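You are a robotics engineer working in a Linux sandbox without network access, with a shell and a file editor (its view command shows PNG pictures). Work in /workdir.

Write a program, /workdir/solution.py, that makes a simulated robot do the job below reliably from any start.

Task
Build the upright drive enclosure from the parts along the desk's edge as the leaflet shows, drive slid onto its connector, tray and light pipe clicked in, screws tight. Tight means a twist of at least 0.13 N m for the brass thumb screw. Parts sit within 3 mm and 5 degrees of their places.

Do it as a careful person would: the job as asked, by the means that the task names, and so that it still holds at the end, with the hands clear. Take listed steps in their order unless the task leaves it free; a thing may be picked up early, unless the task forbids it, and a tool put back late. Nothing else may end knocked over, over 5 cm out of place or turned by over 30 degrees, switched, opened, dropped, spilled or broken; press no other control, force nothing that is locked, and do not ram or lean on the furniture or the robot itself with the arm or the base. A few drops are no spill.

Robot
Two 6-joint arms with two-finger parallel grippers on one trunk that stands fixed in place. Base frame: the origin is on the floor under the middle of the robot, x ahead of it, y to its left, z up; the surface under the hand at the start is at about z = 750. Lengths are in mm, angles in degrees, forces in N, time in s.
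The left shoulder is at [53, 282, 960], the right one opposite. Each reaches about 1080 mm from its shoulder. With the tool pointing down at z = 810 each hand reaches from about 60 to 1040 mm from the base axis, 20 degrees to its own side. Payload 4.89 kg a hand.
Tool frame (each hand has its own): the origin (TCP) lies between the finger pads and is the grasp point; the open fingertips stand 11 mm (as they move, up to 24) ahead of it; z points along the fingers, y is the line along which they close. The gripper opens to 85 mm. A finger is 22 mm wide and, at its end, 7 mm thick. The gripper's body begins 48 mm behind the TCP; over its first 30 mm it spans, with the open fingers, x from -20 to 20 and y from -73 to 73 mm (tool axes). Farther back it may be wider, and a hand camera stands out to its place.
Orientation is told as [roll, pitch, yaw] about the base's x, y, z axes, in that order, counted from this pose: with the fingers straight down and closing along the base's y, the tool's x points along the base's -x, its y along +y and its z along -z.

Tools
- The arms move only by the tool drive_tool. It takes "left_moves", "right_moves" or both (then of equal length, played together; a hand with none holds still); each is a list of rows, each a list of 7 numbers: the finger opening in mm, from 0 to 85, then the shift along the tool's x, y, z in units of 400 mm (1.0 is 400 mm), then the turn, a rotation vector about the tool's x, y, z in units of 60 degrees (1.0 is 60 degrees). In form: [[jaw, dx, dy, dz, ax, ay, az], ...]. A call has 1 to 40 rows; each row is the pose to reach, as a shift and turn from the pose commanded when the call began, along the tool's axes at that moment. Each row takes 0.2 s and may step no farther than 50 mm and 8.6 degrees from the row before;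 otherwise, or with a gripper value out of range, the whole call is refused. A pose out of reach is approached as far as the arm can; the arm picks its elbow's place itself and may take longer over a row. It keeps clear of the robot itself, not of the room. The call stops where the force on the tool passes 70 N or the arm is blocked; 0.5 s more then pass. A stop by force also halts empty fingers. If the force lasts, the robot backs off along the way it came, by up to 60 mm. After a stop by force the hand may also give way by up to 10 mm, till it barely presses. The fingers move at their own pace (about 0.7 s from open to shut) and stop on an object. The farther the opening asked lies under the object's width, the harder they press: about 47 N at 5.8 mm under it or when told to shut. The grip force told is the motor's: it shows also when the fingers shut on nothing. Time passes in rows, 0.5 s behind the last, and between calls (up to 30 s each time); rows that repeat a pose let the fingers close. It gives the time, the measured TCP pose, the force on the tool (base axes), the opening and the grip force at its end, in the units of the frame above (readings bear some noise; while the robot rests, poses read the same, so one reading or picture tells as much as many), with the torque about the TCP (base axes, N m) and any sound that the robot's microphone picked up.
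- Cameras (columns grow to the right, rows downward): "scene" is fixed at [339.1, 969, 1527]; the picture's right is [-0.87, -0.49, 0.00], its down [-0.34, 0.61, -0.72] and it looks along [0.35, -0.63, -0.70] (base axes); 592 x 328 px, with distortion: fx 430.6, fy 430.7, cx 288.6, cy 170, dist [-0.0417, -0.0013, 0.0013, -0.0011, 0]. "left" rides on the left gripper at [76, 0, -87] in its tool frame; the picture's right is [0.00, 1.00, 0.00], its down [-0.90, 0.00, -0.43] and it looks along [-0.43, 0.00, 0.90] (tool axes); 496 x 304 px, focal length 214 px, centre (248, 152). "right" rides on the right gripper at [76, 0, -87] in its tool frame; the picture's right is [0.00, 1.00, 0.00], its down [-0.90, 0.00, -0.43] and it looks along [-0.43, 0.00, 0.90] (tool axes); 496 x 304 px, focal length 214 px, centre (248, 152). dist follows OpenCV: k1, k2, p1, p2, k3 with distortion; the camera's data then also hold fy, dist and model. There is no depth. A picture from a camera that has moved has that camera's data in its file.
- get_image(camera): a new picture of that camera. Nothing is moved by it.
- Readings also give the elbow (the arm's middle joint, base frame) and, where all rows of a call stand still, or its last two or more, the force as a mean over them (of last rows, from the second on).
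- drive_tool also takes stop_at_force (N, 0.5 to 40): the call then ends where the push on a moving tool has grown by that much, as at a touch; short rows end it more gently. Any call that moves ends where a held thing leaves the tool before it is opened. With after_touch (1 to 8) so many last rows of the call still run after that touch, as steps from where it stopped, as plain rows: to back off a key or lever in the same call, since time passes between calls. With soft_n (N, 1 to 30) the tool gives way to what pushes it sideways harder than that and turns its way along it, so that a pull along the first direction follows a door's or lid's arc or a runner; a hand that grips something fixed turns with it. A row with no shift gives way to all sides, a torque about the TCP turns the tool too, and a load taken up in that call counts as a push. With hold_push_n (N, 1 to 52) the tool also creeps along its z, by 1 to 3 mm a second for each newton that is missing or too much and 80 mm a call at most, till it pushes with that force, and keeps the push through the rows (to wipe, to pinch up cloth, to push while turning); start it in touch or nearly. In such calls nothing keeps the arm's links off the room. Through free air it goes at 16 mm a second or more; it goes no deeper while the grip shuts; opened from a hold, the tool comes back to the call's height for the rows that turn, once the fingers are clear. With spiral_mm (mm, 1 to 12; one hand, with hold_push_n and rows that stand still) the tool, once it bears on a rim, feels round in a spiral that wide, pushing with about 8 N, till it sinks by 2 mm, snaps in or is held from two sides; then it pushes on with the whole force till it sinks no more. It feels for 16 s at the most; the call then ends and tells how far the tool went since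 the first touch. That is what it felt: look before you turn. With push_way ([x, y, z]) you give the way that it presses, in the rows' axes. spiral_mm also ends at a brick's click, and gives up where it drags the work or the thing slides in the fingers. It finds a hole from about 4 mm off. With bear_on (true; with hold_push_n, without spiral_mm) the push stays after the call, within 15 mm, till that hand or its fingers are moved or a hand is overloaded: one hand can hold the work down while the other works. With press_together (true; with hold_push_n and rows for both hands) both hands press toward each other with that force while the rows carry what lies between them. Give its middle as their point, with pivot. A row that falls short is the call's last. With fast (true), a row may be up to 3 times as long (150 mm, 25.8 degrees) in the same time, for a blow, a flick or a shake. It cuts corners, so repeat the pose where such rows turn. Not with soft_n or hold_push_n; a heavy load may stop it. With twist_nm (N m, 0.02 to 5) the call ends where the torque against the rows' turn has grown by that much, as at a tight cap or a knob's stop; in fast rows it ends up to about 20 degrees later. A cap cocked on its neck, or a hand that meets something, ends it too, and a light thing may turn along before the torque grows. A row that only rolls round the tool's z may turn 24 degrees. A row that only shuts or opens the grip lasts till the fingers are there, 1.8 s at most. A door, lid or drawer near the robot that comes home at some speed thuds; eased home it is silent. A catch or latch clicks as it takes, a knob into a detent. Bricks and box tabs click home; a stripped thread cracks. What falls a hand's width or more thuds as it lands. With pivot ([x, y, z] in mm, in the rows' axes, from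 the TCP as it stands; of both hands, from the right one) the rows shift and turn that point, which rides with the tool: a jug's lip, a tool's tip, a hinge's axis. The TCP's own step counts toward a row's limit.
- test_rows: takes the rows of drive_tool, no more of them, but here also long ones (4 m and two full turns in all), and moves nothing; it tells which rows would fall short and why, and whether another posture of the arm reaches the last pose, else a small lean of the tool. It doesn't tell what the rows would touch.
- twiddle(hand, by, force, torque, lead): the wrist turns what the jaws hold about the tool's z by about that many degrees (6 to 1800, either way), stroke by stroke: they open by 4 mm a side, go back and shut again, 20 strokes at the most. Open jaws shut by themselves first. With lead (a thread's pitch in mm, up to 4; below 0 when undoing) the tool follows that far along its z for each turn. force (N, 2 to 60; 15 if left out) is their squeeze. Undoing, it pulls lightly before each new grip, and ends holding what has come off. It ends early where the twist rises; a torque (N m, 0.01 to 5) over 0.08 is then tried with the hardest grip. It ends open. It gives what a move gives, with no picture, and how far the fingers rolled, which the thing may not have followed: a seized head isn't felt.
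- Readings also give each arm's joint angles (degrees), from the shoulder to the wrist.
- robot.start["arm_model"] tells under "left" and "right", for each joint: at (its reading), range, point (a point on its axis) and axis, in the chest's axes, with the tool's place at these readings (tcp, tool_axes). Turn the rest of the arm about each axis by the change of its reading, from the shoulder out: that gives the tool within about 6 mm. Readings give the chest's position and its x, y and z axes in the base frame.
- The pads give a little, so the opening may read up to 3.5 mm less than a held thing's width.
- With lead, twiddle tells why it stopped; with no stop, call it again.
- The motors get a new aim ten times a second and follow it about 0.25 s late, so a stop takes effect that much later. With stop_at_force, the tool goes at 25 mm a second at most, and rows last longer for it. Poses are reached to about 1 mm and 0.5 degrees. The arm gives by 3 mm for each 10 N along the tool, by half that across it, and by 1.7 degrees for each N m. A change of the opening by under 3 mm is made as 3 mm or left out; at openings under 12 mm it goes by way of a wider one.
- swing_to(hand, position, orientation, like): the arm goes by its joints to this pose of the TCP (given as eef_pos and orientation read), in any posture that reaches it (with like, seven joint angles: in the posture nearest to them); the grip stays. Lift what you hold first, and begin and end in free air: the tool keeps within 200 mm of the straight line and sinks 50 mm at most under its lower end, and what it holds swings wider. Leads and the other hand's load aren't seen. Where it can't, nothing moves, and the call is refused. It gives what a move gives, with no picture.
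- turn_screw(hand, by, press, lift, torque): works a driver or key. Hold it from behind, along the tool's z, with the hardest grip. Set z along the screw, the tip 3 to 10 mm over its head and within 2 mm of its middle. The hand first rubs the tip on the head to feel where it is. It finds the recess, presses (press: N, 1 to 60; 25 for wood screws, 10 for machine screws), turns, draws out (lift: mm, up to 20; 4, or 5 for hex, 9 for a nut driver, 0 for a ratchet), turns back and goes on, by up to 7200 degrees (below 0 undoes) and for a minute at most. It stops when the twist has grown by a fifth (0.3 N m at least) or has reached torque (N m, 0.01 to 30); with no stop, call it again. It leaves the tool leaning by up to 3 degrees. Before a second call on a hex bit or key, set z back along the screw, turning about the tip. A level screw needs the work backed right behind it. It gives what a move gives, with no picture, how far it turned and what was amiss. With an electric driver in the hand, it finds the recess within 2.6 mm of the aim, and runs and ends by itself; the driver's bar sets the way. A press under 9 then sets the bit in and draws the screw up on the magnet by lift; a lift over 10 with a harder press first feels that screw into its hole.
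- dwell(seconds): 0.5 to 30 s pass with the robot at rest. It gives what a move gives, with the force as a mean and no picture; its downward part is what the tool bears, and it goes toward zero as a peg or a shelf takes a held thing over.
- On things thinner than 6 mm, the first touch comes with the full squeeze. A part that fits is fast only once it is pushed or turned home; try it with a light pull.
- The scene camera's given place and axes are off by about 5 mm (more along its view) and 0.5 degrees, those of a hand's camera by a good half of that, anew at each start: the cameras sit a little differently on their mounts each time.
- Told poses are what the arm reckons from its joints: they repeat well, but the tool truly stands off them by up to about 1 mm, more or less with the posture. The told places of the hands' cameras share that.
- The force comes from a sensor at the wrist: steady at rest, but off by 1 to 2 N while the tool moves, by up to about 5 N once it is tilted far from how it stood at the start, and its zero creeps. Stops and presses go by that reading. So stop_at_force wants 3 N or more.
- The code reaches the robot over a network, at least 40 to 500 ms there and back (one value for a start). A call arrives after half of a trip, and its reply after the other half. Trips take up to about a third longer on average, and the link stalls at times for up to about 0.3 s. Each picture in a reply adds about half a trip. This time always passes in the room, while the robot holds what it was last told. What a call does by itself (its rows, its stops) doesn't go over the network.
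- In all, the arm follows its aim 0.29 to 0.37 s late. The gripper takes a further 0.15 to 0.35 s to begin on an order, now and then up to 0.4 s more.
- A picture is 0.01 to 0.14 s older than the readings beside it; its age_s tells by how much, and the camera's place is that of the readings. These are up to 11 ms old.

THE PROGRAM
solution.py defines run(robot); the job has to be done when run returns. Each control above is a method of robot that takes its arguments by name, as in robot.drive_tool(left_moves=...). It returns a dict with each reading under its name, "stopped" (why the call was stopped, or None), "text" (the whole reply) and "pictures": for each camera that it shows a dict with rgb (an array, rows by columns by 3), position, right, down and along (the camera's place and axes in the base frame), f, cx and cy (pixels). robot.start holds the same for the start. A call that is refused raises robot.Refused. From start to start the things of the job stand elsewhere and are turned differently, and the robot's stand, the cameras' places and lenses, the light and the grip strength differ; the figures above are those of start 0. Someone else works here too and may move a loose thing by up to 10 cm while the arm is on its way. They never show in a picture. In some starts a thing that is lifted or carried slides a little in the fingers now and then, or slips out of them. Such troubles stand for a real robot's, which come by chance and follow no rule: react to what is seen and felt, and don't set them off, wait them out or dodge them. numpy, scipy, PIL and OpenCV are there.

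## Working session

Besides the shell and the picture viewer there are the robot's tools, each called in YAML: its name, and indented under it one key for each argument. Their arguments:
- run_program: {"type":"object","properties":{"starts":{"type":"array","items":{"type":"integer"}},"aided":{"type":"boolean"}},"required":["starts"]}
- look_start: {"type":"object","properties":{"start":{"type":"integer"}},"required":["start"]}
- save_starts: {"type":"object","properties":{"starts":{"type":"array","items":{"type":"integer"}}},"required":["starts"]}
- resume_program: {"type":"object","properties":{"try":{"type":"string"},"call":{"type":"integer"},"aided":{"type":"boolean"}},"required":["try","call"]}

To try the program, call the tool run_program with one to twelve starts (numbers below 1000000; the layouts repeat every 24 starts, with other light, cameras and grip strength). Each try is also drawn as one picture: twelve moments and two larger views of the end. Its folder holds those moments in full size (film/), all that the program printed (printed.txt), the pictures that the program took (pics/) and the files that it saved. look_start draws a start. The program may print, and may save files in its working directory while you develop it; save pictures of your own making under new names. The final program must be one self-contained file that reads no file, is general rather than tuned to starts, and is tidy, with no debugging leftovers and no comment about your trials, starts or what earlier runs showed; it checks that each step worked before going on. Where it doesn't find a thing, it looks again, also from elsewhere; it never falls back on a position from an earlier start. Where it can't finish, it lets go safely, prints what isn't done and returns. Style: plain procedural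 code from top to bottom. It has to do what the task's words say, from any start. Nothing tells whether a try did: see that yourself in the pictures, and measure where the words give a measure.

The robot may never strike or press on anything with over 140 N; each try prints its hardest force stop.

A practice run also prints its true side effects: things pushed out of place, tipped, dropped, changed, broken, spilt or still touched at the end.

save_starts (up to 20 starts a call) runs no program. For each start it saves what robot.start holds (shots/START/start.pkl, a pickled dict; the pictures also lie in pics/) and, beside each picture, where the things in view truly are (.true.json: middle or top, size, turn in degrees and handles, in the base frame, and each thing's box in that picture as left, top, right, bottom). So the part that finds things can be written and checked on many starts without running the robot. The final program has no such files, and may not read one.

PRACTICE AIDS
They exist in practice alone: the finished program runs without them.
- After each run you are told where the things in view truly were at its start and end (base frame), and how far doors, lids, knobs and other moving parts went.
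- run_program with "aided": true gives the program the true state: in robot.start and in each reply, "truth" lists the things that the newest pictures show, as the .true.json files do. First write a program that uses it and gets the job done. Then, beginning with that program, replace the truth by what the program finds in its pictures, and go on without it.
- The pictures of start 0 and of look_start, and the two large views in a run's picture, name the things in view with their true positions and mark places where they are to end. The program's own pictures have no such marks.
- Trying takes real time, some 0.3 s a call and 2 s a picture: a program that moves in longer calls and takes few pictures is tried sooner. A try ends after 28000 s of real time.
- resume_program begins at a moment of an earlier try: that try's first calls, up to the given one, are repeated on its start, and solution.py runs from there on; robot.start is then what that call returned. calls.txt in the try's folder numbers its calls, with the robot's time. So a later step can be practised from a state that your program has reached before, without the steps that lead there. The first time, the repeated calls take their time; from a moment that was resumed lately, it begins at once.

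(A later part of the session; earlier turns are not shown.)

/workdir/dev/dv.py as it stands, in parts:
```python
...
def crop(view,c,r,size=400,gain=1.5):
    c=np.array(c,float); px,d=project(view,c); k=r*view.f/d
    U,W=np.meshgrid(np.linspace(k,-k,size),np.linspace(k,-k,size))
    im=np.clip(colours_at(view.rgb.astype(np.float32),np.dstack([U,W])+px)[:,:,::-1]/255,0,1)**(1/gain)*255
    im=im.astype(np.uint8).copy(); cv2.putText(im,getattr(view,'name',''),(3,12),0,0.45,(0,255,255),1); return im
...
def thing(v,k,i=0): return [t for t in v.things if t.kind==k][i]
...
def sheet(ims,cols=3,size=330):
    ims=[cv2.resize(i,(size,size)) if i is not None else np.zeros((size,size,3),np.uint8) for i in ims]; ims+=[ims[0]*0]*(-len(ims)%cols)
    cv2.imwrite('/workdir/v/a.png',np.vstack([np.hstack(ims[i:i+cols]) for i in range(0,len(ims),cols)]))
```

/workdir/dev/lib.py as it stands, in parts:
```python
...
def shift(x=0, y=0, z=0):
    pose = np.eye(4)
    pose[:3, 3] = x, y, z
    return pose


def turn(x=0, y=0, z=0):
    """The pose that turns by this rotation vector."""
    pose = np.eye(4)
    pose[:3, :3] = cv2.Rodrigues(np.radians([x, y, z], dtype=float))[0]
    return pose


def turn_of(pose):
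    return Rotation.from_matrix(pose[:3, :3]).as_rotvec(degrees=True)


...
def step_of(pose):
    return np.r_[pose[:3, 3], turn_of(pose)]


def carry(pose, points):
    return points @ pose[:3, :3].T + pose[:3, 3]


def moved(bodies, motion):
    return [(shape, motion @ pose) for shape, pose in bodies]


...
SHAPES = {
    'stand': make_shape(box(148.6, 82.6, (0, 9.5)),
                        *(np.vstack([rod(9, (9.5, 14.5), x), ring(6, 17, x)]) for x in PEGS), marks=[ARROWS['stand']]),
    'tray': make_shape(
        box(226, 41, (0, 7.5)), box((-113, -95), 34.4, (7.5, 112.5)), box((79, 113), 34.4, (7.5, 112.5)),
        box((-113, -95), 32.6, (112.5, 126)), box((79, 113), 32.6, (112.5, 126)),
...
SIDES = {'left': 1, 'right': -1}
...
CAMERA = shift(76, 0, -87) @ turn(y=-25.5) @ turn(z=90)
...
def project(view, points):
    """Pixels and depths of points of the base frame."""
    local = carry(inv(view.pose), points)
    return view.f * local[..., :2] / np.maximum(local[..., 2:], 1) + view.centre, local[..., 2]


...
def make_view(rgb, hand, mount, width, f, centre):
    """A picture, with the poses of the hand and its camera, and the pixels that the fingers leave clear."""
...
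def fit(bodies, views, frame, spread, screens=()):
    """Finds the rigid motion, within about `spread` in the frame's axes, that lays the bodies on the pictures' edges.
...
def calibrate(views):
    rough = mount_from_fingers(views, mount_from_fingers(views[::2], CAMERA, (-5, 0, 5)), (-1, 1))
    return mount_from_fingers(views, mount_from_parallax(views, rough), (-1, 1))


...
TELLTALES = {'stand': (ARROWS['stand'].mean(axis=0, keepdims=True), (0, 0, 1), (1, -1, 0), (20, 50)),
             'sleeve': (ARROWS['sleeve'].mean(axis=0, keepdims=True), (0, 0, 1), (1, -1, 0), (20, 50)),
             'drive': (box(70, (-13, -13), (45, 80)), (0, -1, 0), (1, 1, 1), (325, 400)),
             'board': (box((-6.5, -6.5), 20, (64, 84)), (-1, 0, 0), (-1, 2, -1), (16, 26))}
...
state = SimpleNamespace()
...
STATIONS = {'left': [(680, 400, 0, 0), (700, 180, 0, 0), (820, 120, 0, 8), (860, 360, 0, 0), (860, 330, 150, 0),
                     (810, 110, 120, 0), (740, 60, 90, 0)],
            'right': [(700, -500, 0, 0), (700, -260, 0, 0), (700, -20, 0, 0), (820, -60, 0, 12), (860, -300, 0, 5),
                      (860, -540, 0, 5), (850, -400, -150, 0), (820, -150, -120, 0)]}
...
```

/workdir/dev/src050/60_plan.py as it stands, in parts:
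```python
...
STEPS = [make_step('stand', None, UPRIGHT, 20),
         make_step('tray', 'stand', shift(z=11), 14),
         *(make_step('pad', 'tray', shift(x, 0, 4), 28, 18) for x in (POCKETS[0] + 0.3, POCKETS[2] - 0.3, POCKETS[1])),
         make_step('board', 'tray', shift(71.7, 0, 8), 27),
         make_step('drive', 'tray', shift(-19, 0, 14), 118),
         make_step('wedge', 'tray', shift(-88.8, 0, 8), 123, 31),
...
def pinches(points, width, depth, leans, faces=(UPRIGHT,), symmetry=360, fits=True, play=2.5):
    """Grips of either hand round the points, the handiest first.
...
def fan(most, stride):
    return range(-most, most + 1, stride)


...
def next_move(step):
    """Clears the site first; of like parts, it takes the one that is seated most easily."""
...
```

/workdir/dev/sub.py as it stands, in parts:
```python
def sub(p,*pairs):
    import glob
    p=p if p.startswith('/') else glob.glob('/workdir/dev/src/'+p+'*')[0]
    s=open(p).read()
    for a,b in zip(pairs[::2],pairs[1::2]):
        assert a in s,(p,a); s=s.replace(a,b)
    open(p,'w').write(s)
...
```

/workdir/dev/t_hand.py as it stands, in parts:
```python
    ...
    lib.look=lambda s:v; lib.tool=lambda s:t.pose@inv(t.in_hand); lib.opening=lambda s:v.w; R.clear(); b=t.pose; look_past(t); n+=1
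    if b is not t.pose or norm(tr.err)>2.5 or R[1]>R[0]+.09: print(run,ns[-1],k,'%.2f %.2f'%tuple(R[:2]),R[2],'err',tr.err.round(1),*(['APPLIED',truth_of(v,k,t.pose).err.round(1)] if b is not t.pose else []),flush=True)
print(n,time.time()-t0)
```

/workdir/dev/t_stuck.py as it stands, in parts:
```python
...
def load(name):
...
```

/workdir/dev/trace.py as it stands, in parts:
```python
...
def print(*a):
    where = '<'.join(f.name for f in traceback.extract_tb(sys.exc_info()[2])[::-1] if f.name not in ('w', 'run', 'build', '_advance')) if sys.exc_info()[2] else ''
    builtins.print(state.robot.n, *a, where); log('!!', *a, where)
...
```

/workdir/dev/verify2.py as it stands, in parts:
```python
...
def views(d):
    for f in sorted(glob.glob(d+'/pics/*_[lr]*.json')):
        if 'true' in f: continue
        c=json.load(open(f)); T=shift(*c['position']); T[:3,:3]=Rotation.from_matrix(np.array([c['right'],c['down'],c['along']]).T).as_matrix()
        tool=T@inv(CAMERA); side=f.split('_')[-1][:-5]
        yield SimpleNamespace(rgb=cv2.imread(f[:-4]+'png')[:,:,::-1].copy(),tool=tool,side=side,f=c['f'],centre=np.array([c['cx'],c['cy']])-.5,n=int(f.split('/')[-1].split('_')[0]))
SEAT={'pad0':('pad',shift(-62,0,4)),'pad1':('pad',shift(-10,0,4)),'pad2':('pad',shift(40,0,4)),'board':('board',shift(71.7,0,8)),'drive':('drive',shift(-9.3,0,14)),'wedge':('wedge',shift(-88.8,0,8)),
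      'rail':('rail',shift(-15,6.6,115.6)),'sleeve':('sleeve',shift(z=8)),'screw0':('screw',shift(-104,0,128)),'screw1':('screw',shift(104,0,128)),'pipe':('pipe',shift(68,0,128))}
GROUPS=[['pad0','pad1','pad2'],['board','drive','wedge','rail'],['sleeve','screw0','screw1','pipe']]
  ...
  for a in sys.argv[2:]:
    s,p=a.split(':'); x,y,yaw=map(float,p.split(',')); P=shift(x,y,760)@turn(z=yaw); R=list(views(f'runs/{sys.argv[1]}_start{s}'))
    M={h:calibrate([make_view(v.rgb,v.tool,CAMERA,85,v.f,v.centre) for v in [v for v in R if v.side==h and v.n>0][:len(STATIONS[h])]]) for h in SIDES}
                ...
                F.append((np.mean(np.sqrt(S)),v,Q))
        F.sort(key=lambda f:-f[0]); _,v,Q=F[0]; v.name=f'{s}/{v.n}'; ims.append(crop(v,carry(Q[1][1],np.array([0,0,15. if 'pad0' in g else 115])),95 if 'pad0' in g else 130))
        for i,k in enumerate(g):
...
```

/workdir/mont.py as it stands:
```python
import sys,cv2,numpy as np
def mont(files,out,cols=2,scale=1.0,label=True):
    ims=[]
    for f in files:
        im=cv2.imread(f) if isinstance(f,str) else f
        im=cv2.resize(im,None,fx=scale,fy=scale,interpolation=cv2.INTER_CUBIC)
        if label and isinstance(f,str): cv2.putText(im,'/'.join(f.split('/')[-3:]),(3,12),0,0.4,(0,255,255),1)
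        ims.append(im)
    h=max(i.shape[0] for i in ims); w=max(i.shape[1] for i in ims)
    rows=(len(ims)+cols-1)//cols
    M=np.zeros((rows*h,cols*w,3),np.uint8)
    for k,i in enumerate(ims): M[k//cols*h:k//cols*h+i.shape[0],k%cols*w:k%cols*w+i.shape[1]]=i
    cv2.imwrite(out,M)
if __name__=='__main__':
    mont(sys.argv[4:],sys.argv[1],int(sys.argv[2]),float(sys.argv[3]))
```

View /workdir/runs/050_start151/film.png

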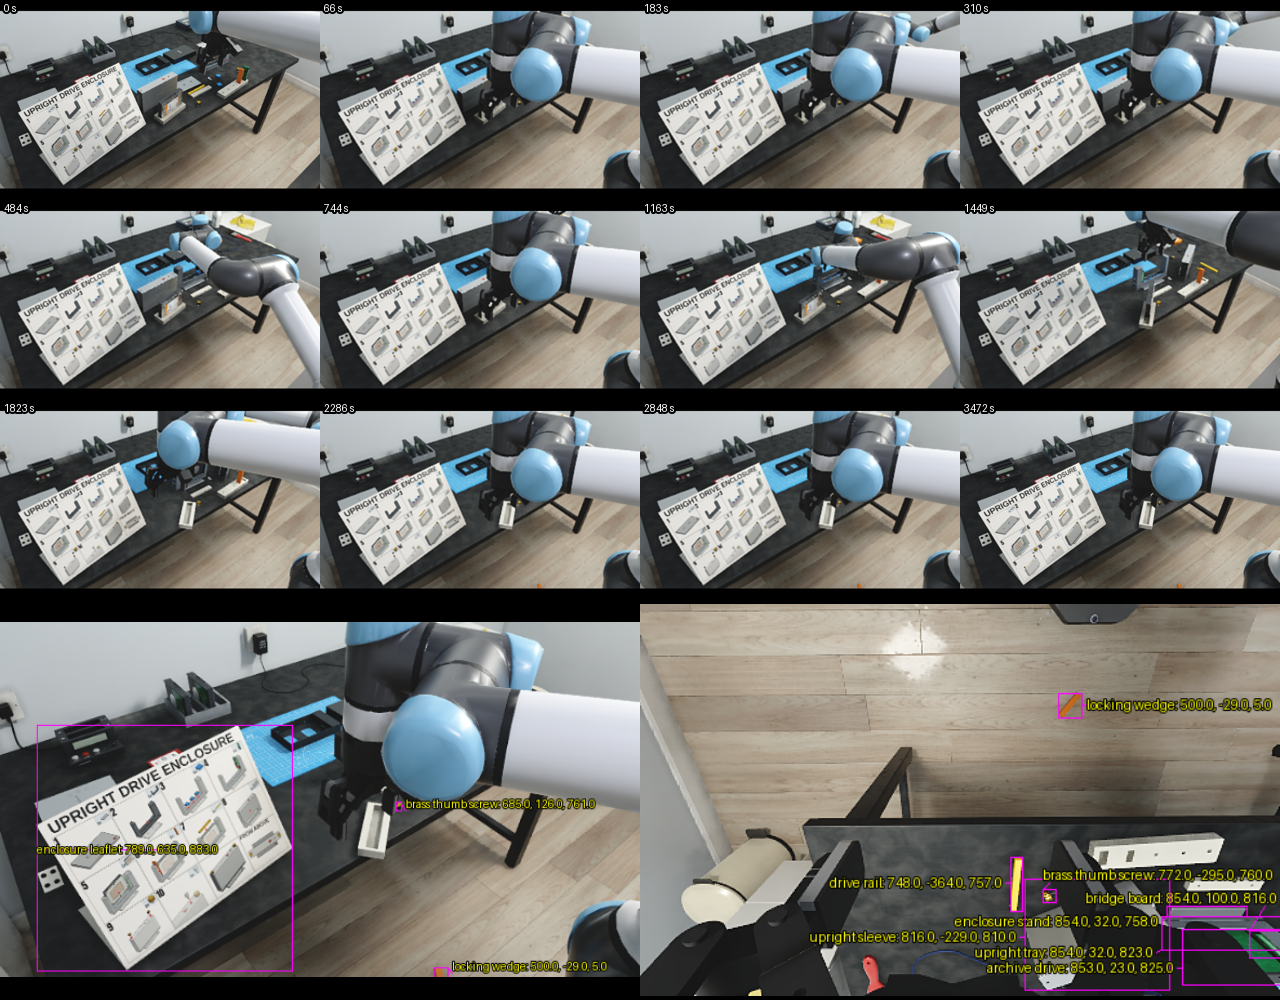

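```bash
cd /workdir; cat dev/src/20_models.py dev/src/40_find.py; cat dev/sub.py; cat dev/t_sim.py | head -60
```

```text
# ---------------------------------------------------------------- the parts

# Each part's frame is parallel to the tray's once it is fitted: x toward the thick post, z up.
DESK = 750
PEGS, POCKETS, SCREW_HOLES, PIPE_HOLE = (-36, 15), (-62, -10, 40), (-104, 104), 68
ARROWS = {'stand': np.array([(59, -36.5, 10), (69.5, -32, 10), (59, -27.5, 10)]),
          'sleeve': np.array([(28, -7.5, 120), (47, 0, 120), (28, 7.5, 120)])}
SCREW_HEAD = make_shape(np.vstack([ring(18.3, 12, sides=24), ring(19.5, 0, sides=24)]))
SHAPES = {
    'stand': make_shape(box(148.6, 82.6, (0, 9.5)),
                        *(np.vstack([rod(9, (9.5, 14.5), x), ring(6, 17, x)]) for x in PEGS), marks=[ARROWS['stand']]),
    'tray': make_shape(
        box(226, 41, (0, 7.5)), box((-113, -95), 34.4, (7.5, 112.5)), box((79, 113), 34.4, (7.5, 112.5)),
        box((-113, -95), 32.6, (112.5, 126)), box((79, 113), 32.6, (112.5, 126)),
        *both_sides(np.vstack([box((-95, 64), (13.8, 17.2), (7.5, 24.5)), box((-95, 64), (16.9, 17.2), (7.5, 26.7))]),
                    box((64, 79), (15.6, 17.2), (7.5, 28))),
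        marks=[*(ring(5, 126, x) for x in SCREW_HOLES), *(ring(9.7, 7.5, x) for x in PEGS),
               *(box(25.3, 25.3, (7.5, 7.5))[[0, 4, 6, 2]] + (x, 0, 0) for x in POCKETS)]),
    'pad': make_shape(box(24, 24, (0, 10)), spacing=1.5, colour=(95, 170, 220)),
    'board': make_shape(box(13, 30, (0, 96)), box((-14, -6.5), (7.2, 11.1), (16, 58.5)), colour=(110, 180, 135),
                        marks=[box((-6.5, -6.5), 28, (2, 94))[[0, 1, 3, 2]],
                               *(box(12, (15, 15), (29, 90))[[0, 1, 5, 4]] * (way, way, 1) for way in (1, -1))]),
    'drive': make_shape(np.vstack([box((-70.7, 73.5), (-10.4, 12.9), (0, 101.6)), box(147, (-10.4, 12.9), (5, 96.6))]),
                        box(138, (-13, -10.4), (4, 97.6)), marks=[ring(3.1, 101.6, x, 6.6) for x in (-56.5, 3.5, 45)]),
    'wedge': make_shape(box(10.9, 24, (0, 104)), colour=(240, 190, 130)),
    'rail': make_shape(box(124, 12, (0, 10)), rod(3, (-4, 0), -50.8), rod(3, (-4, 0), 50.8), colour=(236, 212, 90)),
    'sleeve': make_shape(box(226, 40.5, (118, 120)), *both_sides(box(226, (18.2, 20.25), (0, 118))),
                         marks=[ARROWS['sleeve'], ring(6.3, 120, PIPE_HOLE),
                                *(ring(5.7, 120, x) for x in SCREW_HOLES)]),
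    'screw': make_shape(SCREW_HEAD.corners, rod(4.5, (-11, 0)), spacing=1.5, colour=(205, 175, 65)),
    'pipe': make_shape(np.vstack([rod(13, (0, 9.2)), ring(9.5, 11)]), np.vstack([rod(6, (-12.6, 0)), ring(3.8, -15)]),
                       spacing=1.2),
    'rail holder': make_shape(box(140, 24, (0, 10))),
    'parts holder': make_shape(box(220, 50, (0, 20))),
    'drive holder': make_shape(*both_sides(box(164, (15, 30), (0, 22))), box((-82, -75), 30, (0, 22)),
                               box((75, 82), 30, (0, 22))),
    'leaflet': make_shape(np.vstack([box(420, 193, (0, 3)), box(420, (57, 57), (265, 265))]), spacing=6),
}


# ---------------------------------------------------------------- the robot's shape

SIDES = {'left': 1, 'right': -1}
DOWN = turn(y=180)
CAMERA = shift(76, 0, -87) @ turn(y=-25.5) @ turn(z=90)
PALM = make_shape(rod(79, (-142, -78), sides=12), rod(92, (-200, -142), sides=8),
                  box((-54, -30), 34, (-135, -83)), box((30, 95), 40, (-150, -105)),
                  carry(CAMERA, box(46, 46, (-30, 2))), spacing=8)
FINGER_SIDES = make_shape(*both_sides(np.vstack([box((11.4, 11.4), (43.75, 49), (-26.5, 7.3)), (5, 51, -2)])),
                          spacing=0.4, most=20)
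WRIST = make_shape(rod(116, (-60, 62), sides=8), spacing=12)
FOREARM = make_shape(rod(116, (-55, 447), sides=8), spacing=20)


def fingertip(opening):
    """How far the fingertips stand ahead of the TCP."""
    return np.sqrt(57.5 ** 2 - (opening / 2 - 5.6) ** 2) - 33


@functools.lru_cache(maxsize=None)
def fingers(opening):
    y, z = opening / 2, fingertip(opening)
    back = [(y + 8, z - 6), (y + 13, z - 17), (y + 15, z - 38), (y + 8, z - 38)]
    links = [(y + 1, z - 38), (y + 15, z - 38), (y + 31, z - 47), (63 + y / 7, -64 - y / 2), (63, -92), (5, -80)]
    return make_shape(*both_sides(box(22, (y, y + 8), (z - 38, z)),
                                  np.array([(x, *corner) for x in (-8, 8) for corner in back]),
                                  np.array([(x, *corner) for x in (-20, 20) for corner in links])),
                      box(64, 62, (-90, -71)), spacing=4)


def hand_bodies(tool, opening):
    return [(fingers(round(opening)), tool), (PALM, tool)]


# ---------------------------------------------------------------- finding things in pictures

UPRIGHT, FLANKS, ENDS = np.eye(4), (turn(x=90), turn(x=-90)), (turn(y=90), turn(y=-90))
# The ways in which a part can lie on the desk, and how readily each is believed.
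RESTS = {'tray': [(UPRIGHT, 1), (turn(x=91.8), 1), (turn(x=-91.8), 1)],
         'pad': [(UPRIGHT, 1), (turn(y=90), 0.6), (turn(y=28), 0.3), (turn(y=50), 0.3)],
         'board': [(UPRIGHT, 1), *((rest, 0.6) for rest in (FLANKS[0], ENDS[0], turn(x=16) @ ENDS[1]))],
         'drive': [(UPRIGHT, 1), *((rest, 0.6) for rest in FLANKS)],
         'wedge': [(UPRIGHT, 1), (turn(y=90), 0.6), (turn(x=90), 0.6)],
         'rail': [(UPRIGHT, 1), (turn(x=90), 1), (turn(y=90), 0.7), (turn(x=180), 0.6)],
         'sleeve': [(UPRIGHT, 1), *((rest, 0.6) for rest in FLANKS + ENDS)],
         'screw': [(UPRIGHT, 1), (turn(y=90), 1), (turn(y=55), 0.6), (turn(y=180), 0.6)],
         'pipe': [(turn(y=90), 1), (turn(y=180), 0.6)]}
TILTING = 'stand', 'tray', 'board', 'sleeve'
# Spots that tell a part's ends apart, the way they face, the mix of colours in which they stand out, and the levels
# between which that is left open.
TELLTALES = {'stand': (ARROWS['stand'].mean(axis=0, keepdims=True), (0, 0, 1), (1, -1, 0), (20, 50)),
             'sleeve': (ARROWS['sleeve'].mean(axis=0, keepdims=True), (0, 0, 1), (1, -1, 0), (20, 50)),
             'drive': (box(70, (-13, -13), (45, 80)), (0, -1, 0), (1, 1, 1), (325, 400)),
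             'board': (box((-6.5, -6.5), 20, (64, 84)), (-1, 0, 0), (-1, 2, -1), (16, 26))}


def rests_of(kind):
    return RESTS.get(kind, [(UPRIGHT, 1)])


def sway(kind, pose):
    """By how much the tilt of a part that seems to lie so is open."""
    return 6 if kind == 'pad' and abs(pose[2, :3]).max() < 0.97 else 0.1 + (kind in TILTING)


def likeness(rgb, colour):
    """How much pixels look like the colour in any usual light. Grey stands for white and bare metal too."""
    levels = np.log(np.float32(rgb) + 15)
    level = levels @ np.full(3, 1 / 3, np.float32)
    tint = np.einsum('...i,...i', levels, levels) - 3 * level ** 2
    if not np.ptp(colour):
        return np.minimum(1, np.exp(2.2 * (level - 5.3))) * np.exp(-tint / 0.03)
    wanted = np.log(colour + 15)
    wanted -= wanted.mean()
    along = levels @ unit(wanted)
    return (along / norm(wanted)).clip(0, 1) ** 2 * np.exp((along ** 2 - tint) / (0.02 + 0.06 * along ** 2))


def grain(image):
    """For each pixel: how clearly an edge runs through it, as a vector at twice the edge's angle."""
    rises = cv2.Sobel(image, -1, 1, 0) + 1j * cv2.Sobel(image, -1, 0, 1)
    doubled = (np.atleast_3d(rises) ** 2).sum(axis=2)
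    return np.dstack([doubled.real, doubled.imag]) / (abs(doubled)[..., None] + 0.2)


def plan_view(views, colour, area, height, cell, screens=()):
    """For each cell of a level area: how far the views agree that it has the colour, or else on the grain there.

    Screens that are higher or of a like colour are left out.
    """
    plane = np.array([[0, cell, area[0][0]], [cell, 0, area[0][1]], [0, 0, height], [0, 0, 1]])
    size = (np.subtract(area[1], area[0])[::-1] / cell).astype(int)
    solids = [carry(pose, solid) for shape, pose in screens for solid in shape.solids
              if colour is None or carry(pose, solid)[:, 2].max() > height or norm(shape.colour - colour) < 70]
    total = 0
    for view in views:
        clear = view.clear.copy()
        for corners in solids:
            pixels, depth = project(view, corners)
            if depth.max() > 25:
                cv2.fillConvexPoly(clear, cv2.convexHull(pixels.round().astype(np.int32)), 0)
        clear = cv2.erode(clear, None).astype(np.float32)
        lens = np.array([[view.f, 0, view.centre[0], 0], [0, view.f, view.centre[1], 0], [0, 0, 1, 0]])
        warp = functools.partial(cv2.warpPerspective, M=lens @ inv(view.pose) @ plane, dsize=size,
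                                 flags=cv2.INTER_LINEAR | cv2.WARP_INVERSE_MAP)
        if colour is None:
            clear = cv2.erode(warp(clear), disc(2))[..., None]
            total += np.dstack([grain(warp(np.log(np.float32(view.rgb) + 15))) * clear, clear])
        else:
            total += warp(np.dstack([likeness(view.rgb, colour) * clear, clear]))
    total += 0.05 * cv2.GaussianBlur(total, None, 20 / cell)
    return total[..., :-1] / (total[..., -1:] + 1e-4)


def disc(radius):
    return cv2.getStructuringElement(cv2.MORPH_ELLIPSE, (2 * radius + 1,) * 2)


def resting(kind, rest, x=0, y=0, yaw=0, floor=DESK):
    """The pose of a part that lies in that way, with its middle over (x, y)."""
    middle, foot = carry(rest, SHAPES[kind].middle), carry(rest, SHAPES[kind].corners)[:, 2].min()
    return shift(x, y, floor) @ turn(z=yaw) @ shift(-middle[0], -middle[1], -foot) @ rest


def is_dark(kind, pose):
    return kind == 'drive' or kind == 'board' and abs(pose[2, 2]) < 0.5


def outlines(kind, rest, views, area, screens, floor):
    """The poses at which the outline of the part's top fits best, with their scores.

    A top is sought as a patch of its colour; a dark one by its edges, with only a trace of that colour.
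    """
    shape, pose, dark = SHAPES[kind], resting(kind, rest, floor=floor), is_dark(kind, rest)
    cell = 1.5 if shape.radius < 20 else 2 + shape.radius // 100
    top = DESK + 5 if kind == 'leaflet' else carry(pose, shape.solids[0] if dark else shape.corners)[:, 2].max()
    half = int((norm(carry(pose, shape.corners)[:, :2], axis=1).max()) / cell) + 8
    grid = np.mgrid[-half:half + 1, -half:half + 1, 0:7].transpose(1, 2, 3, 0) * (cell, cell, -1.8) + (0, 0, top - 1)
    inside = (distance(shape, carry(inv(pose), grid.reshape(-1, 3))) < cell / 8).reshape(grid.shape[:3]).any(axis=2)
    inside = inside.astype(np.float32)
    around, padded = cv2.dilate(inside, disc(7)) - cv2.dilate(inside, disc(1)), cv2.dilate(inside, disc(3))
    weights = padded / padded.sum() if dark else inside / inside.sum() - 1.25 * around / around.sum()
    template, core = np.dstack([weights, inside]), np.s_[half:-half, half:-half]
    layers = [layer for colour in [shape.colour] + [None] * int(dark) for layer in cv2.split(
        plan_view(views, colour, np.add(area, [[-half * cell], [half * cell]]), top - 1, cell, screens))]
    scores, yaws = np.zeros((2, *layers[0][core].shape))
    quarters = next(turns for turns in (1, 2, 4) if abs(np.rot90(inside, turns) - inside).sum() < 0.02 * inside.sum())
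    for yaw in np.arange(0, 90 * quarters, min(15, 150 / half)):
        rotation = cv2.getRotationMatrix2D((half, half), yaw, 1)
        patch, outline = cv2.split(cv2.warpAffine(template, rotation, inside.shape))
        kernels = [patch, *cv2.split(grain(outline) / norm(grain(outline), axis=2).sum())]
        score, *edges = (cv2.filter2D(layer, -1, kernel)[core] for layer, kernel in zip(layers, kernels))
        if dark:
            score = (score / 0.06).clip(0, 1) * sum(edges)
        yaws[score > scores] = yaw
        scores = np.maximum(scores, score)
    peaks = np.argwhere((scores == cv2.dilate(scores, np.ones((15, 15)))) & (scores > 0.05))
    peaks = sorted(map(tuple, peaks), key=lambda peak: -scores[peak])[:4]
    return [(scores[peak], resting(kind, rest, *(area[0] + cell * np.array(peak)), yaws[peak] + flip, floor))
            for peak in peaks for flip in (0, 180)[:1 + dark]]


def right_way_round(kind, pose, views):
    """The pose, or the same turned end for end, whichever shows the part's telltale."""
    def contrast(candidate):
        spots, facing, mix, levels = TELLTALES[kind]
        spots, facing, seen = carry(candidate, spots), candidate[:3, :3] @ facing, []
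        for view in views:
            open_to_view = in_sight(view, spots) & (unit(view.pose[:3, 3] - spots) @ facing > 0.2)
            seen += list(colours_at(view.rgb, project(view, spots)[0][None])[0, open_to_view] @ mix)
        return np.mean(seen) if seen else levels[candidate is pose]

    flipped = pose @ turn(z=180)
    if kind == 'leaflet':
        return pose if pose[0, 1] > 0 else flipped
    return flipped if kind in TELLTALES and contrast(flipped) > contrast(pose) else pose


def refined(kind, pose, views, screens, aside=1.5, up=1, tilt=0.1):
    """The pose fitted to the views, and how well it fits. It may be off by about that much to begin with."""
    shape = SHAPES[kind]
    spread = aside, aside, up, tilt, tilt, aside * (0.3 + 70 / norm(np.ptp(carry(pose, shape.corners), axis=0)[:2]))
    motion, match = fit([(shape, pose)], views, shift(*carry(pose, shape.middle)), spread, screens)
    return motion @ pose, match


def desk_front(views):
    """Where, all along the desk and from every side, the floor gives way to its darker top."""
    grid = np.mgrid[480:780:3, -400:401:20, DESK:DESK + 1].transpose(1, 2, 3, 0)[:, :, 0]
    drops, counts = 0, 1
    for view in views:
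        seen = in_sight(view, grid.reshape(-1, 3)).reshape(grid.shape[:2])
        levels = np.log(colours_at(view.rgb, project(view, grid)[0]).mean(axis=2) + 30)
        drops += (levels[:-4] - levels[4:]) * (seen[:-4] & seen[4:])
        counts += seen[:-4] & seen[4:]
    return grid[np.median(drops / counts, axis=1).argmax() + 2, 0, 0]


def misses_at(kind, pose, mirages):
    return sum(norm(carry(pose, SHAPES[kind].middle) - mirage) < 25 for mirage in mirages)


def find(kind, views, area, screens, floors=(DESK,), mirages=()):
    """The likeliest pose of such a part within the area, and its score.

    It may lie on any of the floors, most likely the first, and is less likely where it has been sought in vain.
    """
    leader = None, 0
    for floor, (rest, odds) in itertools.product(floors, rests_of(kind)):
        for score, pose in outlines(kind, rest, views, area, screens, floor):
            score *= odds * 0.8 ** (floor != floors[0]) * 0.4 ** misses_at(kind, pose, mirages)
            if score > leader[1]:
                tilt = sway(kind, pose)
                pose, _ = refined(kind, shift(z=2) @ right_way_round(kind, pose, views), views, screens, 3, 4, tilt / 3)
                pose, match = refined(kind, right_way_round(kind, pose, views), views, screens, 2, 1.5, tilt)
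                leader = max(leader, (pose, score * match), key=score_of)
    return leader


def sub(p,*pairs):
    import glob
    p=p if p.startswith('/') else glob.glob('/workdir/dev/src/'+p+'*')[0]
    s=open(p).read()
    for a,b in zip(pairs[::2],pairs[1::2]):
        assert a in s,(p,a); s=s.replace(a,b)
    open(p,'w').write(s)
def between(f,a,b,new):
    import glob
    p=glob.glob(f'/workdir/dev/src/{f}*')[0]; s=open(p).read(); i=s.index(a); j=s.index(b,i) if b else len(s)
    open(p,'w').write(s[:i]+new+s[j:])
"""kinematic dry run: perfect robot, perfect vision"""
from t_plan import *
import traceback
class Refused(Exception): pass
class Fake:
    Refused=Refused
    def __init__(s):
        s.T=dict(left=shift(702,252,987)@DOWN,right=shift(718,-355,1012)@DOWN); s.w=dict(left=85,right=85); s.calls=s.rows=s.pics=0; s.next_w=None
        s.start=s.reading(); s.start['pictures']={h:dict(f=214,cx=248,cy=152) for h in SIDES}
    def reading(s,stopped=None,text=''):
        r=dict(stopped=stopped,text=text)
        for h in SIDES:
            r[h+'_eef_pos']=s.T[h][:3,3].tolist(); r[h+'_orientation']=Rotation.from_matrix((s.T[h]@DOWN)[:3,:3]).as_euler('xyz',degrees=True).tolist(); r[h+'_gripper_width']=s.w[h]; r[h+'_force']=[0,0,0]
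        return r
    def drive_tool(s,left_moves=None,right_moves=None,**o):
        h='left' if left_moves else 'right'; rows=left_moves or right_moves; s.calls+=1; s.rows+=len(rows); T0=P=s.T[h]; stop=None
        for r in rows:
            Q=T0@nudge(np.array(r[1:])*np.repeat((400,60),3)); d=step_of(inv(P)@Q)
            if norm(d[:3])>50 or norm(d[3:])>(24 if norm(d[3:5])<.01 and norm(d[:3])<.01 else 8.6): raise Refused(f'step {d}')
            if joints(h,Q,-4) is None: print('   OUT OF REACH',h,Q[:3,3],joints(h,Q,-np.inf))
            elif abs(joints(h,Q,-4)-joints(h,P,-np.inf)).max()>25: print('   JUMP',h,joints(h,Q,-4),joints(h,P,-np.inf))
            P=Q
        s.T[h]=P; w=rows[-1][0]; s.w[h]=w if w else (s.w[h] if held(h) else s.next_w or 0)
        return s.reading('touch' if o.get('stop_at_force')==6 and len(rows)<40 else None,'heard: snap' if 'hold_push_n' in o else '')
    def twiddle(s,hand,**o): s.T[hand]=shift(z=-5)@s.T[hand]@turn(z=-100); s.w[hand]=29; return s.reading('rose to the torque')
def flook(side): state.lens=dict(f=214,centre=np.array([247.5,151.5])); state.robot.pics+=1; return SimpleNamespace(hand=[])
def fover(a):
    for side,st in STATIONS.items():
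        for x,y,yaw,lean in st: travel(side,shift(x-15*(a%2),y+25*SIDES[side]*(a%3),1060)@turn(z=yaw)@turn(y=-lean)@DOWN,85); flook(side)
_grasp=lib.grasp
def fgrasp(hold,*a):
    state.robot.next_w=hold.width; r=_grasp(hold,*a); state.robot.next_w=None; return r
def fsink(t,level,*a): move(t.hand,shift(z=level-t.pose[2,3])@tool(t.hand))
def fpins(t,pose,aside,depth): line_up(t,pose); move(t.hand,shift(z=-10)@tool(t.hand))
def ffeel(side,goal,stride=0):
    if held(side): goal=shift(z=9)@goal
    elif opening(side)<4: goal=shift(z=0)@goal
    move(side,goal); return True
lib.touch_down=lambda side:move(side,shift(z=-18)@tool(side)); lib.look=flook; lib.overview=fover; lib.track=lambda *a:None; lib.confirm=lambda *a:True; lib.look_past=lambda t:flook(t.hand); lib.grasp=fgrasp; lib.sink=fsink; lib.sink_pins=fpins; lib.feel=ffeel
lib.refined=lambda k,P,*a:(P,0.5+0.5*any(np.allclose(P,t.pose) for t in state.things))
def fmisfit(t): inspect(t.grip.side,part(t.step.base),subject=t); return np.zeros(6)
lib.misfit=fmisfit; _ins=lib.inspect; lib.inspect=lambda *a,**k:_ins(*a,**k)[:0]
OUT=[]
_nm=lib.next_move
def fnm(step):
    t,h=_nm(step); OUT.append(f'{t.kind}:{h.side[0]}{h.cost:.0f}'+('' if h.spot is None else '->'+ps(h.spot))); return t,h
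lib.next_move=fnm
_cs=lib.choose_site
def fcs(): _cs(); OUT.clear()
lib.choose_site=fcs
class Stop(Exception): pass
def fprint(m):
    print('  ',m)
    if 'Setback' in m: print('     ','>'.join(f.name for f in traceback.extract_tb(sys.exc_info()[2])[3:]),state.finished); pickle.dump(([dict(vars(t),step=t.step and [x is t.step for x in STEPS].index(True)) for t in state.things],state.site),open(f'/tmp/fail{s}.pkl','wb')); raise Stop
lib.print=fprint
for s in map(int,sys.argv[1:]):
    lib.take_stock=lambda v:setup(s); r=Fake(); t0=time.time()
    try: run(r)
    except Stop: pass
    print(s,'calls',r.calls,'pics',r.pics,'%.0fs'%(time.time()-t0),ps(state.site),*[o for o in OUT if '->' in o or int(o.split(':')[1][1:])>14],flush=True); OUT.clear()
```

```bash
cd /workdir/dev; ls /tmp/s127.pkl; python3 - <<'E'
from sub import sub
sub('60',"""    'rail holder': pinches([(0, 0, 6), (35, 0, 6), (66, 0, 6)], 24, 4, fan(30, 15), symmetry=180),
    'parts holder': pinches([(0, 0, 12), (30, 0, 12)], 50, 9, fan(30, 15), symmetry=180),
    'drive holder': pinches([(0, 0, 12), (30, 0, 12)], 60, 9, fan(30, 15), symmetry=180),
""","""    'rail holder': pinches([(x, 0, 6) for x in (0, 35, -35, 66, -66)], 24, 4, fan(30, 15)),
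    'parts holder': pinches([(x, 0, 12) for x in (0, 30, -30)], 50, 9, fan(30, 15)),
    'drive holder': pinches([(x, 0, 12) for x in (0, 30, -30)], 60, 9, fan(30, 15)),
""",
"the handiest first. Holders only shift a little.","the handiest first. Holders shift a little, unturned.")
sub('70',"    if kind in TELLTALES and norm(turn_of(inv(thing.pose) @ pose @ turn(z=180))) < 20:",
"    if (kind in TELLTALES or 'holder' in kind) and norm(turn_of(inv(thing.pose) @ pose @ turn(z=180))) < 20:")
E
grep -n "Holders shift" src/60_plan.py | awk '{print length($0)}'; cat > /tmp/t127.py <<'E'
import sys; sys.path.insert(0,'/workdir/dev'); sys.argv=sys.argv[:1]
from t_stuck import *
load('127'); state.spare=6
for _ in range(4):
    t0=time.time(); t,h=lib.next_move(STEPS[8]); 
    P=h.at@inv(h.pose); print(t.kind,h.side,'%.0fs'%(time.time()-t0),'cost %.0f'%h.cost,'grip',step_of(h.pose),'motion',step_of(inv(t.pose)@P))
    if h.spot is None: break
    t.pose=P
E
cd /workdir; dev/py /tmp/t127.py; cat /tmp/ver050.txt
```

```text
/tmp/s127.pkl
121
rail holder right 5s cost 30 grip [-66.     0.    26.14   0.   180.     0.  ] motion [-3.43 23.37  0.    0.    0.    0.  ]
rail left 3s cost 53 grip [  39.54  -21.1     5.     41.77 -100.84 -100.84] motion [239.04  56.02 -21.4  -47.11 -47.11  80.78]
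rail left 0s cost 12 grip [  34.74    0.     29.72   -0.   -150.     -0.  ] motion [ 64.6  143.02 149.92 110.4   29.58 110.4 ]
153 pad0 0.6/1d(0.81) pad1 0.5/1d(0.87) pad2 0.6/0d(0.86) board 1.8/1d(0.61) drive 1.0/3d(0.63) wedge 0.6/0d(0.81) rail 0.7/1d(0.92) sleeve 0.5/0d(0.82) screw0 unseen screw1 0.5/0d(0.60) pipe 0.7/0d(0.56)
134 pad0 0.6/0d(0.86) pad1 0.1/1d(0.90) pad2 0.6/0d(0.86) board 0.6/1d(0.52) drive 2.4/2d(0.64) wedge 1.2/1d(0.66) rail 1.3/1d(0.87) sleeve 0.3/0d(0.83) screw0 0.6/1d(0.83) screw1 0.6/0d(0.62) pipe 0.8/1d(0.60)
132 pad0 0.2/0d(0.87) pad1 0.4/0d(0.87) pad2 0.3/1d(0.87) board 0.9/1d(0.64) drive 0.3/0d(0.66) wedge 0.4/1d(0.82) rail 0.8/0d(0.88) sleeve 0.5/0d(0.75) screw0 unseen screw1 0.4/1d(0.67) pipe 0.2/0d(0.55)
133 pad0 0.7/0d(0.87) pad1 0.5/1d(0.88) pad2 0.5/0d(0.86) board 0.5/0d(0.67) drive 1.3/1d(0.65) wedge 0.5/1d(0.72) rail 0.4/0d(0.89) sleeve 0.2/0d(0.82) screw0 0.3/1d(0.60) screw1 0.5/0d(0.74) pipe 0.1/0d(0.62)
136 pad0 0.5/1d(0.83) pad1 0.3/1d(0.88) pad2 0.5/0d(0.85) board 0.4/0d(0.64) drive 0.1/0d(0.75) wedge 0.6/1d(0.77) rail 1.1/2d(0.91) sleeve 0.4/0d(0.84) screw0 unseen screw1 0.7/1d(0.60) pipe 0.5/0d(0.64)
139 pad0 0.3/0d(0.85) pad1 0.3/0d(0.84) pad2 0.5/0d(0.81) board 1.2/1d(0.64) drive 0.8/1d(0.69) wedge 0.2/0d(0.74) rail 0.8/1d(0.85) sleeve 0.9/1d(0.82) screw0 unseen screw1 0.6/0d(0.51) pipe 0.2/0d(0.43)
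141 pad0 0.4/0d(0.83) pad1 0.4/0d(0.86) pad2 0.5/0d(0.84) board 0.4/0d(0.69) drive 0.4/0d(0.82) wedge 1.3/1d(0.72) rail 0.7/0d(0.89) sleeve 0.8/0d(0.86) screw0 unseen screw1 1.0/1d(0.54) pipe 0.5/0d(0.49)
143 pad0 0.6/0d(0.84) pad1 0.3/0d(0.84) pad2 0.6/0d(0.78) board 0.4/0d(0.59) drive 3.7/4d(0.68) wedge 0.5/0d(0.80) rail 0.2/0d(0.92) sleeve 0.3/0d(0.83) screw0 unseen screw1 0.5/0d(0.82) pipe 0.2/0d(0.59)
```

```bash
cd /workdir/dev; python3 - <<'E'
from sub import sub
sub('60','"""Poses in which the thing can be put down for a while, the handiest first. Holders shift a little, unturned."""',
'"""Poses in which the thing can be put down for a while, the handiest first. Holders only shift a little."""')
E
cd /workdir
sleep 60; cat /tmp/ver050.txt | tail -2; pgrep -f verify4; sed -n 80,100p dev/dv.py
```

```text
146 pad0 0.4/1d(0.82) pad1 0.4/0d(0.84) pad2 0.5/0d(0.81) board 0.7/1d(0.71) drive 0.6/0d(0.69) wedge 0.2/0d(0.78) rail 0.9/0d(0.85) sleeve 0.7/0d(0.86) screw0 0.3/2d(0.60) screw1 1.0/1d(0.72) pipe 0.9/0d(0.68)
150 pad0 0.2/0d(0.82) pad1 0.4/0d(0.84) pad2 0.3/1d(0.85) board 2.5/1d(0.60) drive 1.2/0d(0.71) wedge 0.4/0d(0.65) rail 0.9/1d(0.84) sleeve 0.5/1d(0.82) screw0 unseen screw1 0.5/1d(0.69) pipe 0.3/0d(0.69)
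def crop(view,c,r,size=400,gain=1.5):
    c=np.array(c,float); px,d=project(view,c); k=r*view.f/d
    U,W=np.meshgrid(np.linspace(k,-k,size),np.linspace(k,-k,size))
    im=np.clip(colours_at(view.rgb.astype(np.float32),np.dstack([U,W])+px)[:,:,::-1]/255,0,1)**(1/gain)*255
    im=im.astype(np.uint8).copy(); cv2.putText(im,getattr(view,'name',''),(3,12),0,0.45,(0,255,255),1); return im
def xview(run,n):
    f=sorted(glob.glob(f'/workdir/runs/{run}/v{n}*.pkl'))[0]; v=SimpleNamespace(**pickle.load(open(f,'rb'))); v.hand=hand_bodies(v.tool,v.w)[:1]
    v.things=[SimpleNamespace(**t) for t in v.things]; return v
def thing(v,k,i=0): return [t for t in v.things if t.kind==k][i]
def xviews(run,a,b): return [xview(run,f[-8:-4]) for f in sorted(glob.glob(f'/workdir/runs/{run}/v*.pkl')) if a<=int(f[-8:-4])<=b]
def sheet(ims,cols=3,size=330):
    ims=[cv2.resize(i,(size,size)) if i is not None else np.zeros((size,size,3),np.uint8) for i in ims]; ims+=[ims[0]*0]*(-len(ims)%cols)
    cv2.imwrite('/workdir/v/a.png',np.vstack([np.hstack(ims[i:i+cols]) for i in range(0,len(ims),cols)]))
```

```bash
cd /workdir; cat > /tmp/sh.py <<'E'
from dv import *
S=sys.argv[1:]; I=[pickle.load(open(f'/tmp/ver{s}.pkl','rb')) for s in S]
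ims=[]
for half in (I[:5],I[5:]):
    for g in (1,2): ims+=[i[g] for i in half]+[None]*(5-len(half))
sheet(ims,5,300)
E
dev/py /tmp/sh.py 153 134 132 133 136 139 141 143 146 150
(dev/py dev/t_sim.py 0 1 2 3 4 5 6 7 8 9 10 11 > /tmp/simA.txt 2>&1 &); (dev/py dev/t_sim.py 12 13 14 15 16 17 18 19 20 21 22 23 > /tmp/simB.txt 2>&1 &)
```

```text
(no output)
```

View /workdir/v/a.png

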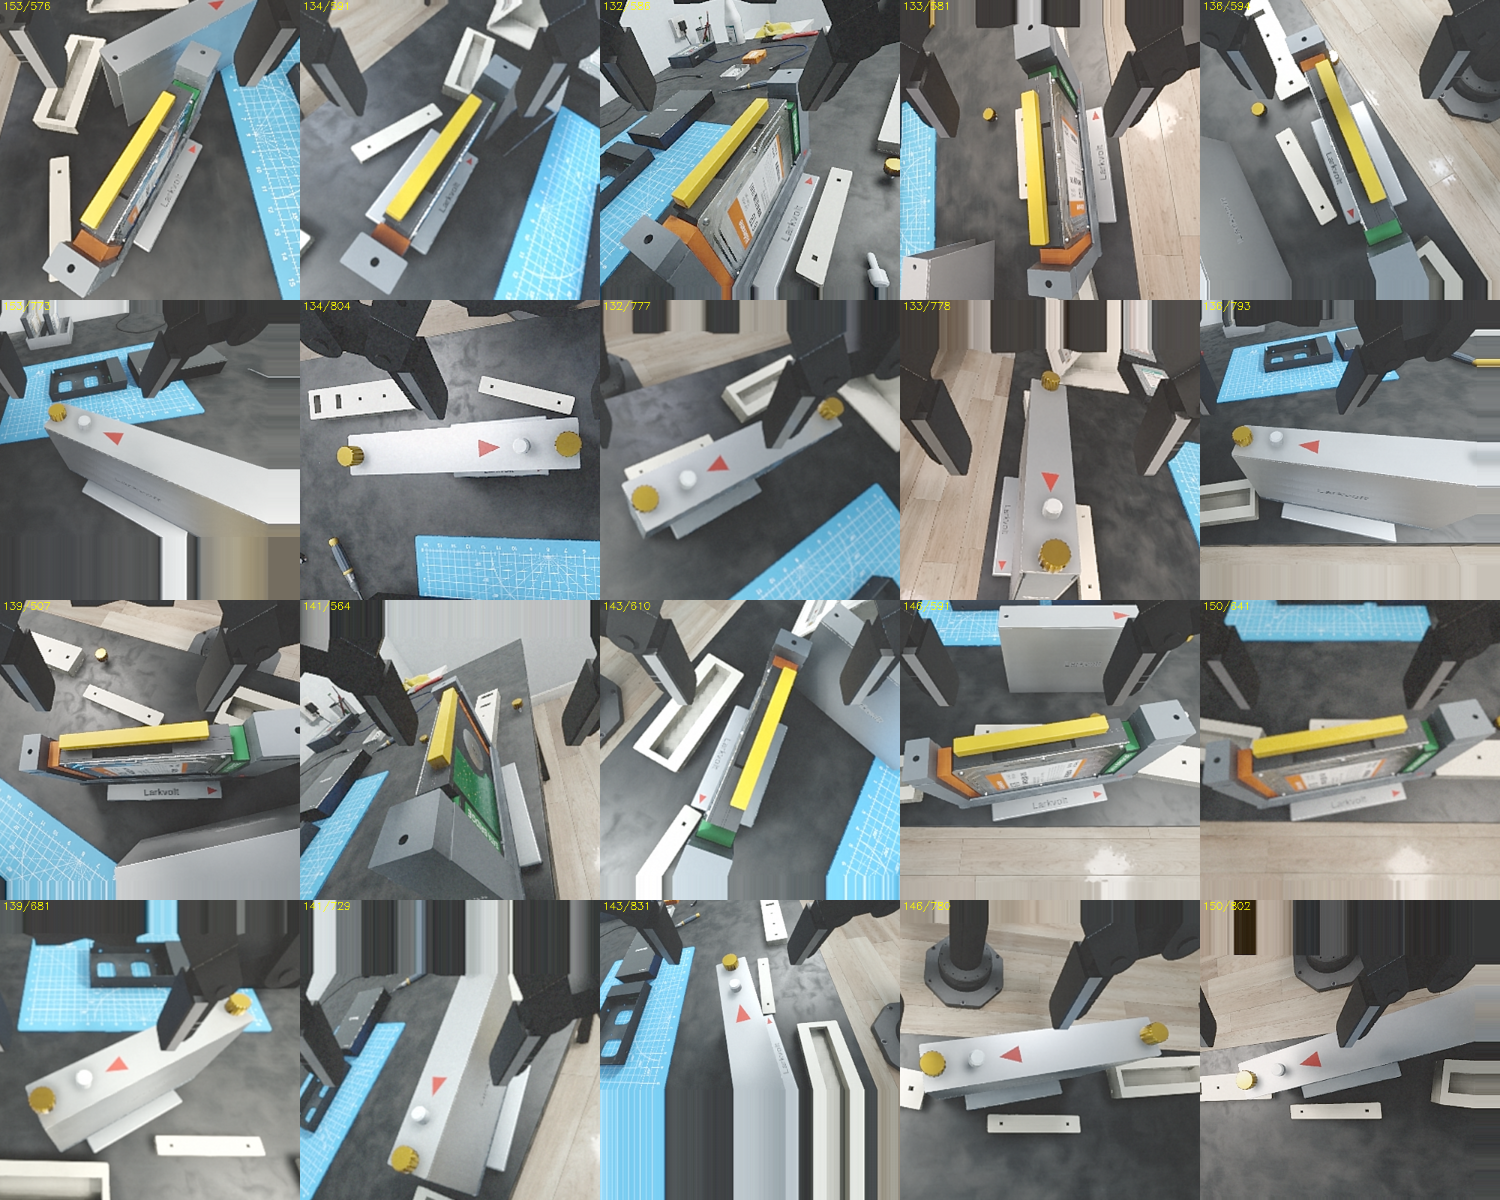

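```bash
cd /workdir; cat > dev/verify5.py <<'E'
"""one part of one try in all views that show it: RUN start:x,y,yaw part from to"""
from verify2 import *
s,p=sys.argv[2].split(':'); k=sys.argv[3]; a,b=map(int,sys.argv[4:6]); x,y,yaw=map(float,p.split(',')); P=shift(x,y,760)@turn(z=yaw); R=sorted(views(f'runs/{sys.argv[1]}_start{s}'),key=lambda v:v.n)
M={h:calibrate([make_view(v.rgb,v.tool,CAMERA,85,v.f,v.centre) for v in [v for v in R if v.side==h and v.n>0][:len(STATIONS[h])]]) for h in SIDES}
g=next(g for g in GROUPS if k in g); ims=[]
for v in R:
    if not a<=v.n<=b: continue
    w=SimpleNamespace(**vars(make_view(v.rgb,v.tool,M[v.side],85,v.f,v.centre)),name=f'{s}/{v.n}')
    c=carry(P@SEAT[k][1],SHAPES[SEAT[k][0]].middle); px,d=project(w,c)
    if not (0<d<400 and (abs(px-w.centre)<w.centre-5).all()): continue
    L=[]
    for dx in range(-18,19,9):
        Q=P@shift(dx); B=[(SHAPES['stand'],Q@shift(z=-10)),(SHAPES['tray'],Q)]+[(SHAPES[SEAT[j][0]],Q@SEAT[j][1]) for j in g]
        mo,m=fit(B,[w],Q,(4,4,1,.2,.2,2)); L.append((m,moved(B,mo)))
    m0,Q=max(L,key=lambda r:r[0]); bb=Q[2+g.index(k)]; fr=shift(*carry(bb[1],bb[0].middle)-Q[1][1][:3,3])@Q[1][1]
    mo,m=fit([bb],[w],fr,(2,2,1,2,2,2),[c for c in Q if c is not bb]); print(v.n,'%.2f %.2f'%(m0,m),step_of(inv(fr)@mo@fr),flush=True)
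    ims.append(crop(w,c,40 if k[:3] in('scr','pip') else 120))
pickle.dump(ims,open(f'/tmp/one{s}.pkl','wb'))
E
dev/py dev/verify5.py 050 143:823,143,-79 drive 575 660; dev/py dev/verify5.py 050 150:724,-40,-79 screw0 700 830
cat > /tmp/sh2.py <<'E'
from dv import *
sheet([i for s in sys.argv[1:] for i in pickle.load(open(f'/tmp/one{s}.pkl','rb'))[-5:]],5,300)
E
dev/py /tmp/sh2.py 143 150; cat /tmp/simA.txt /tmp/simB.txt | cut -c1-200
```

```text
594 0.46 0.54 [-0.44  0.48 -0.12 -1.58  0.16  0.1 ]
610 0.76 0.58 [ 0.01 -3.43  0.46 -3.8  -0.01  0.14]
612 0.63 0.67 [-1.27  1.16  0.07 -0.87 -2.41  0.76]
614 0.64 0.68 [-1.76  0.48  1.42 -1.97 -0.78  0.17]
616 0.57 0.68 [-0.44  3.24  1.82 -3.6   0.49  1.9 ]
620 0.34 0.64 [ 0.32  1.29 -0.    0.41 -0.1   1.58]
632 0.01 0.01 [ 0.    0.6   0.   -0.52 -0.01  0.31]
647 0.20 0.32 [ 2.34 -2.51  0.05  1.84  1.15  0.38]
649 0.22 0.31 [-0.16  1.43  0.39 -1.55  0.02  0.05]
705 0.53 0.19 [-1.06 -0.2   0.14  0.15  0.15  0.02]
731 0.54 0.41 [ 0.29 -0.2   0.05  0.24  0.77  0.04]
768 0.64 0.58 [ 1.41  0.84 -0.63  0.3   0.38 -0.04]
805 0.68 0.00 [-0.  0.  0.  0.  0. -0.]
```

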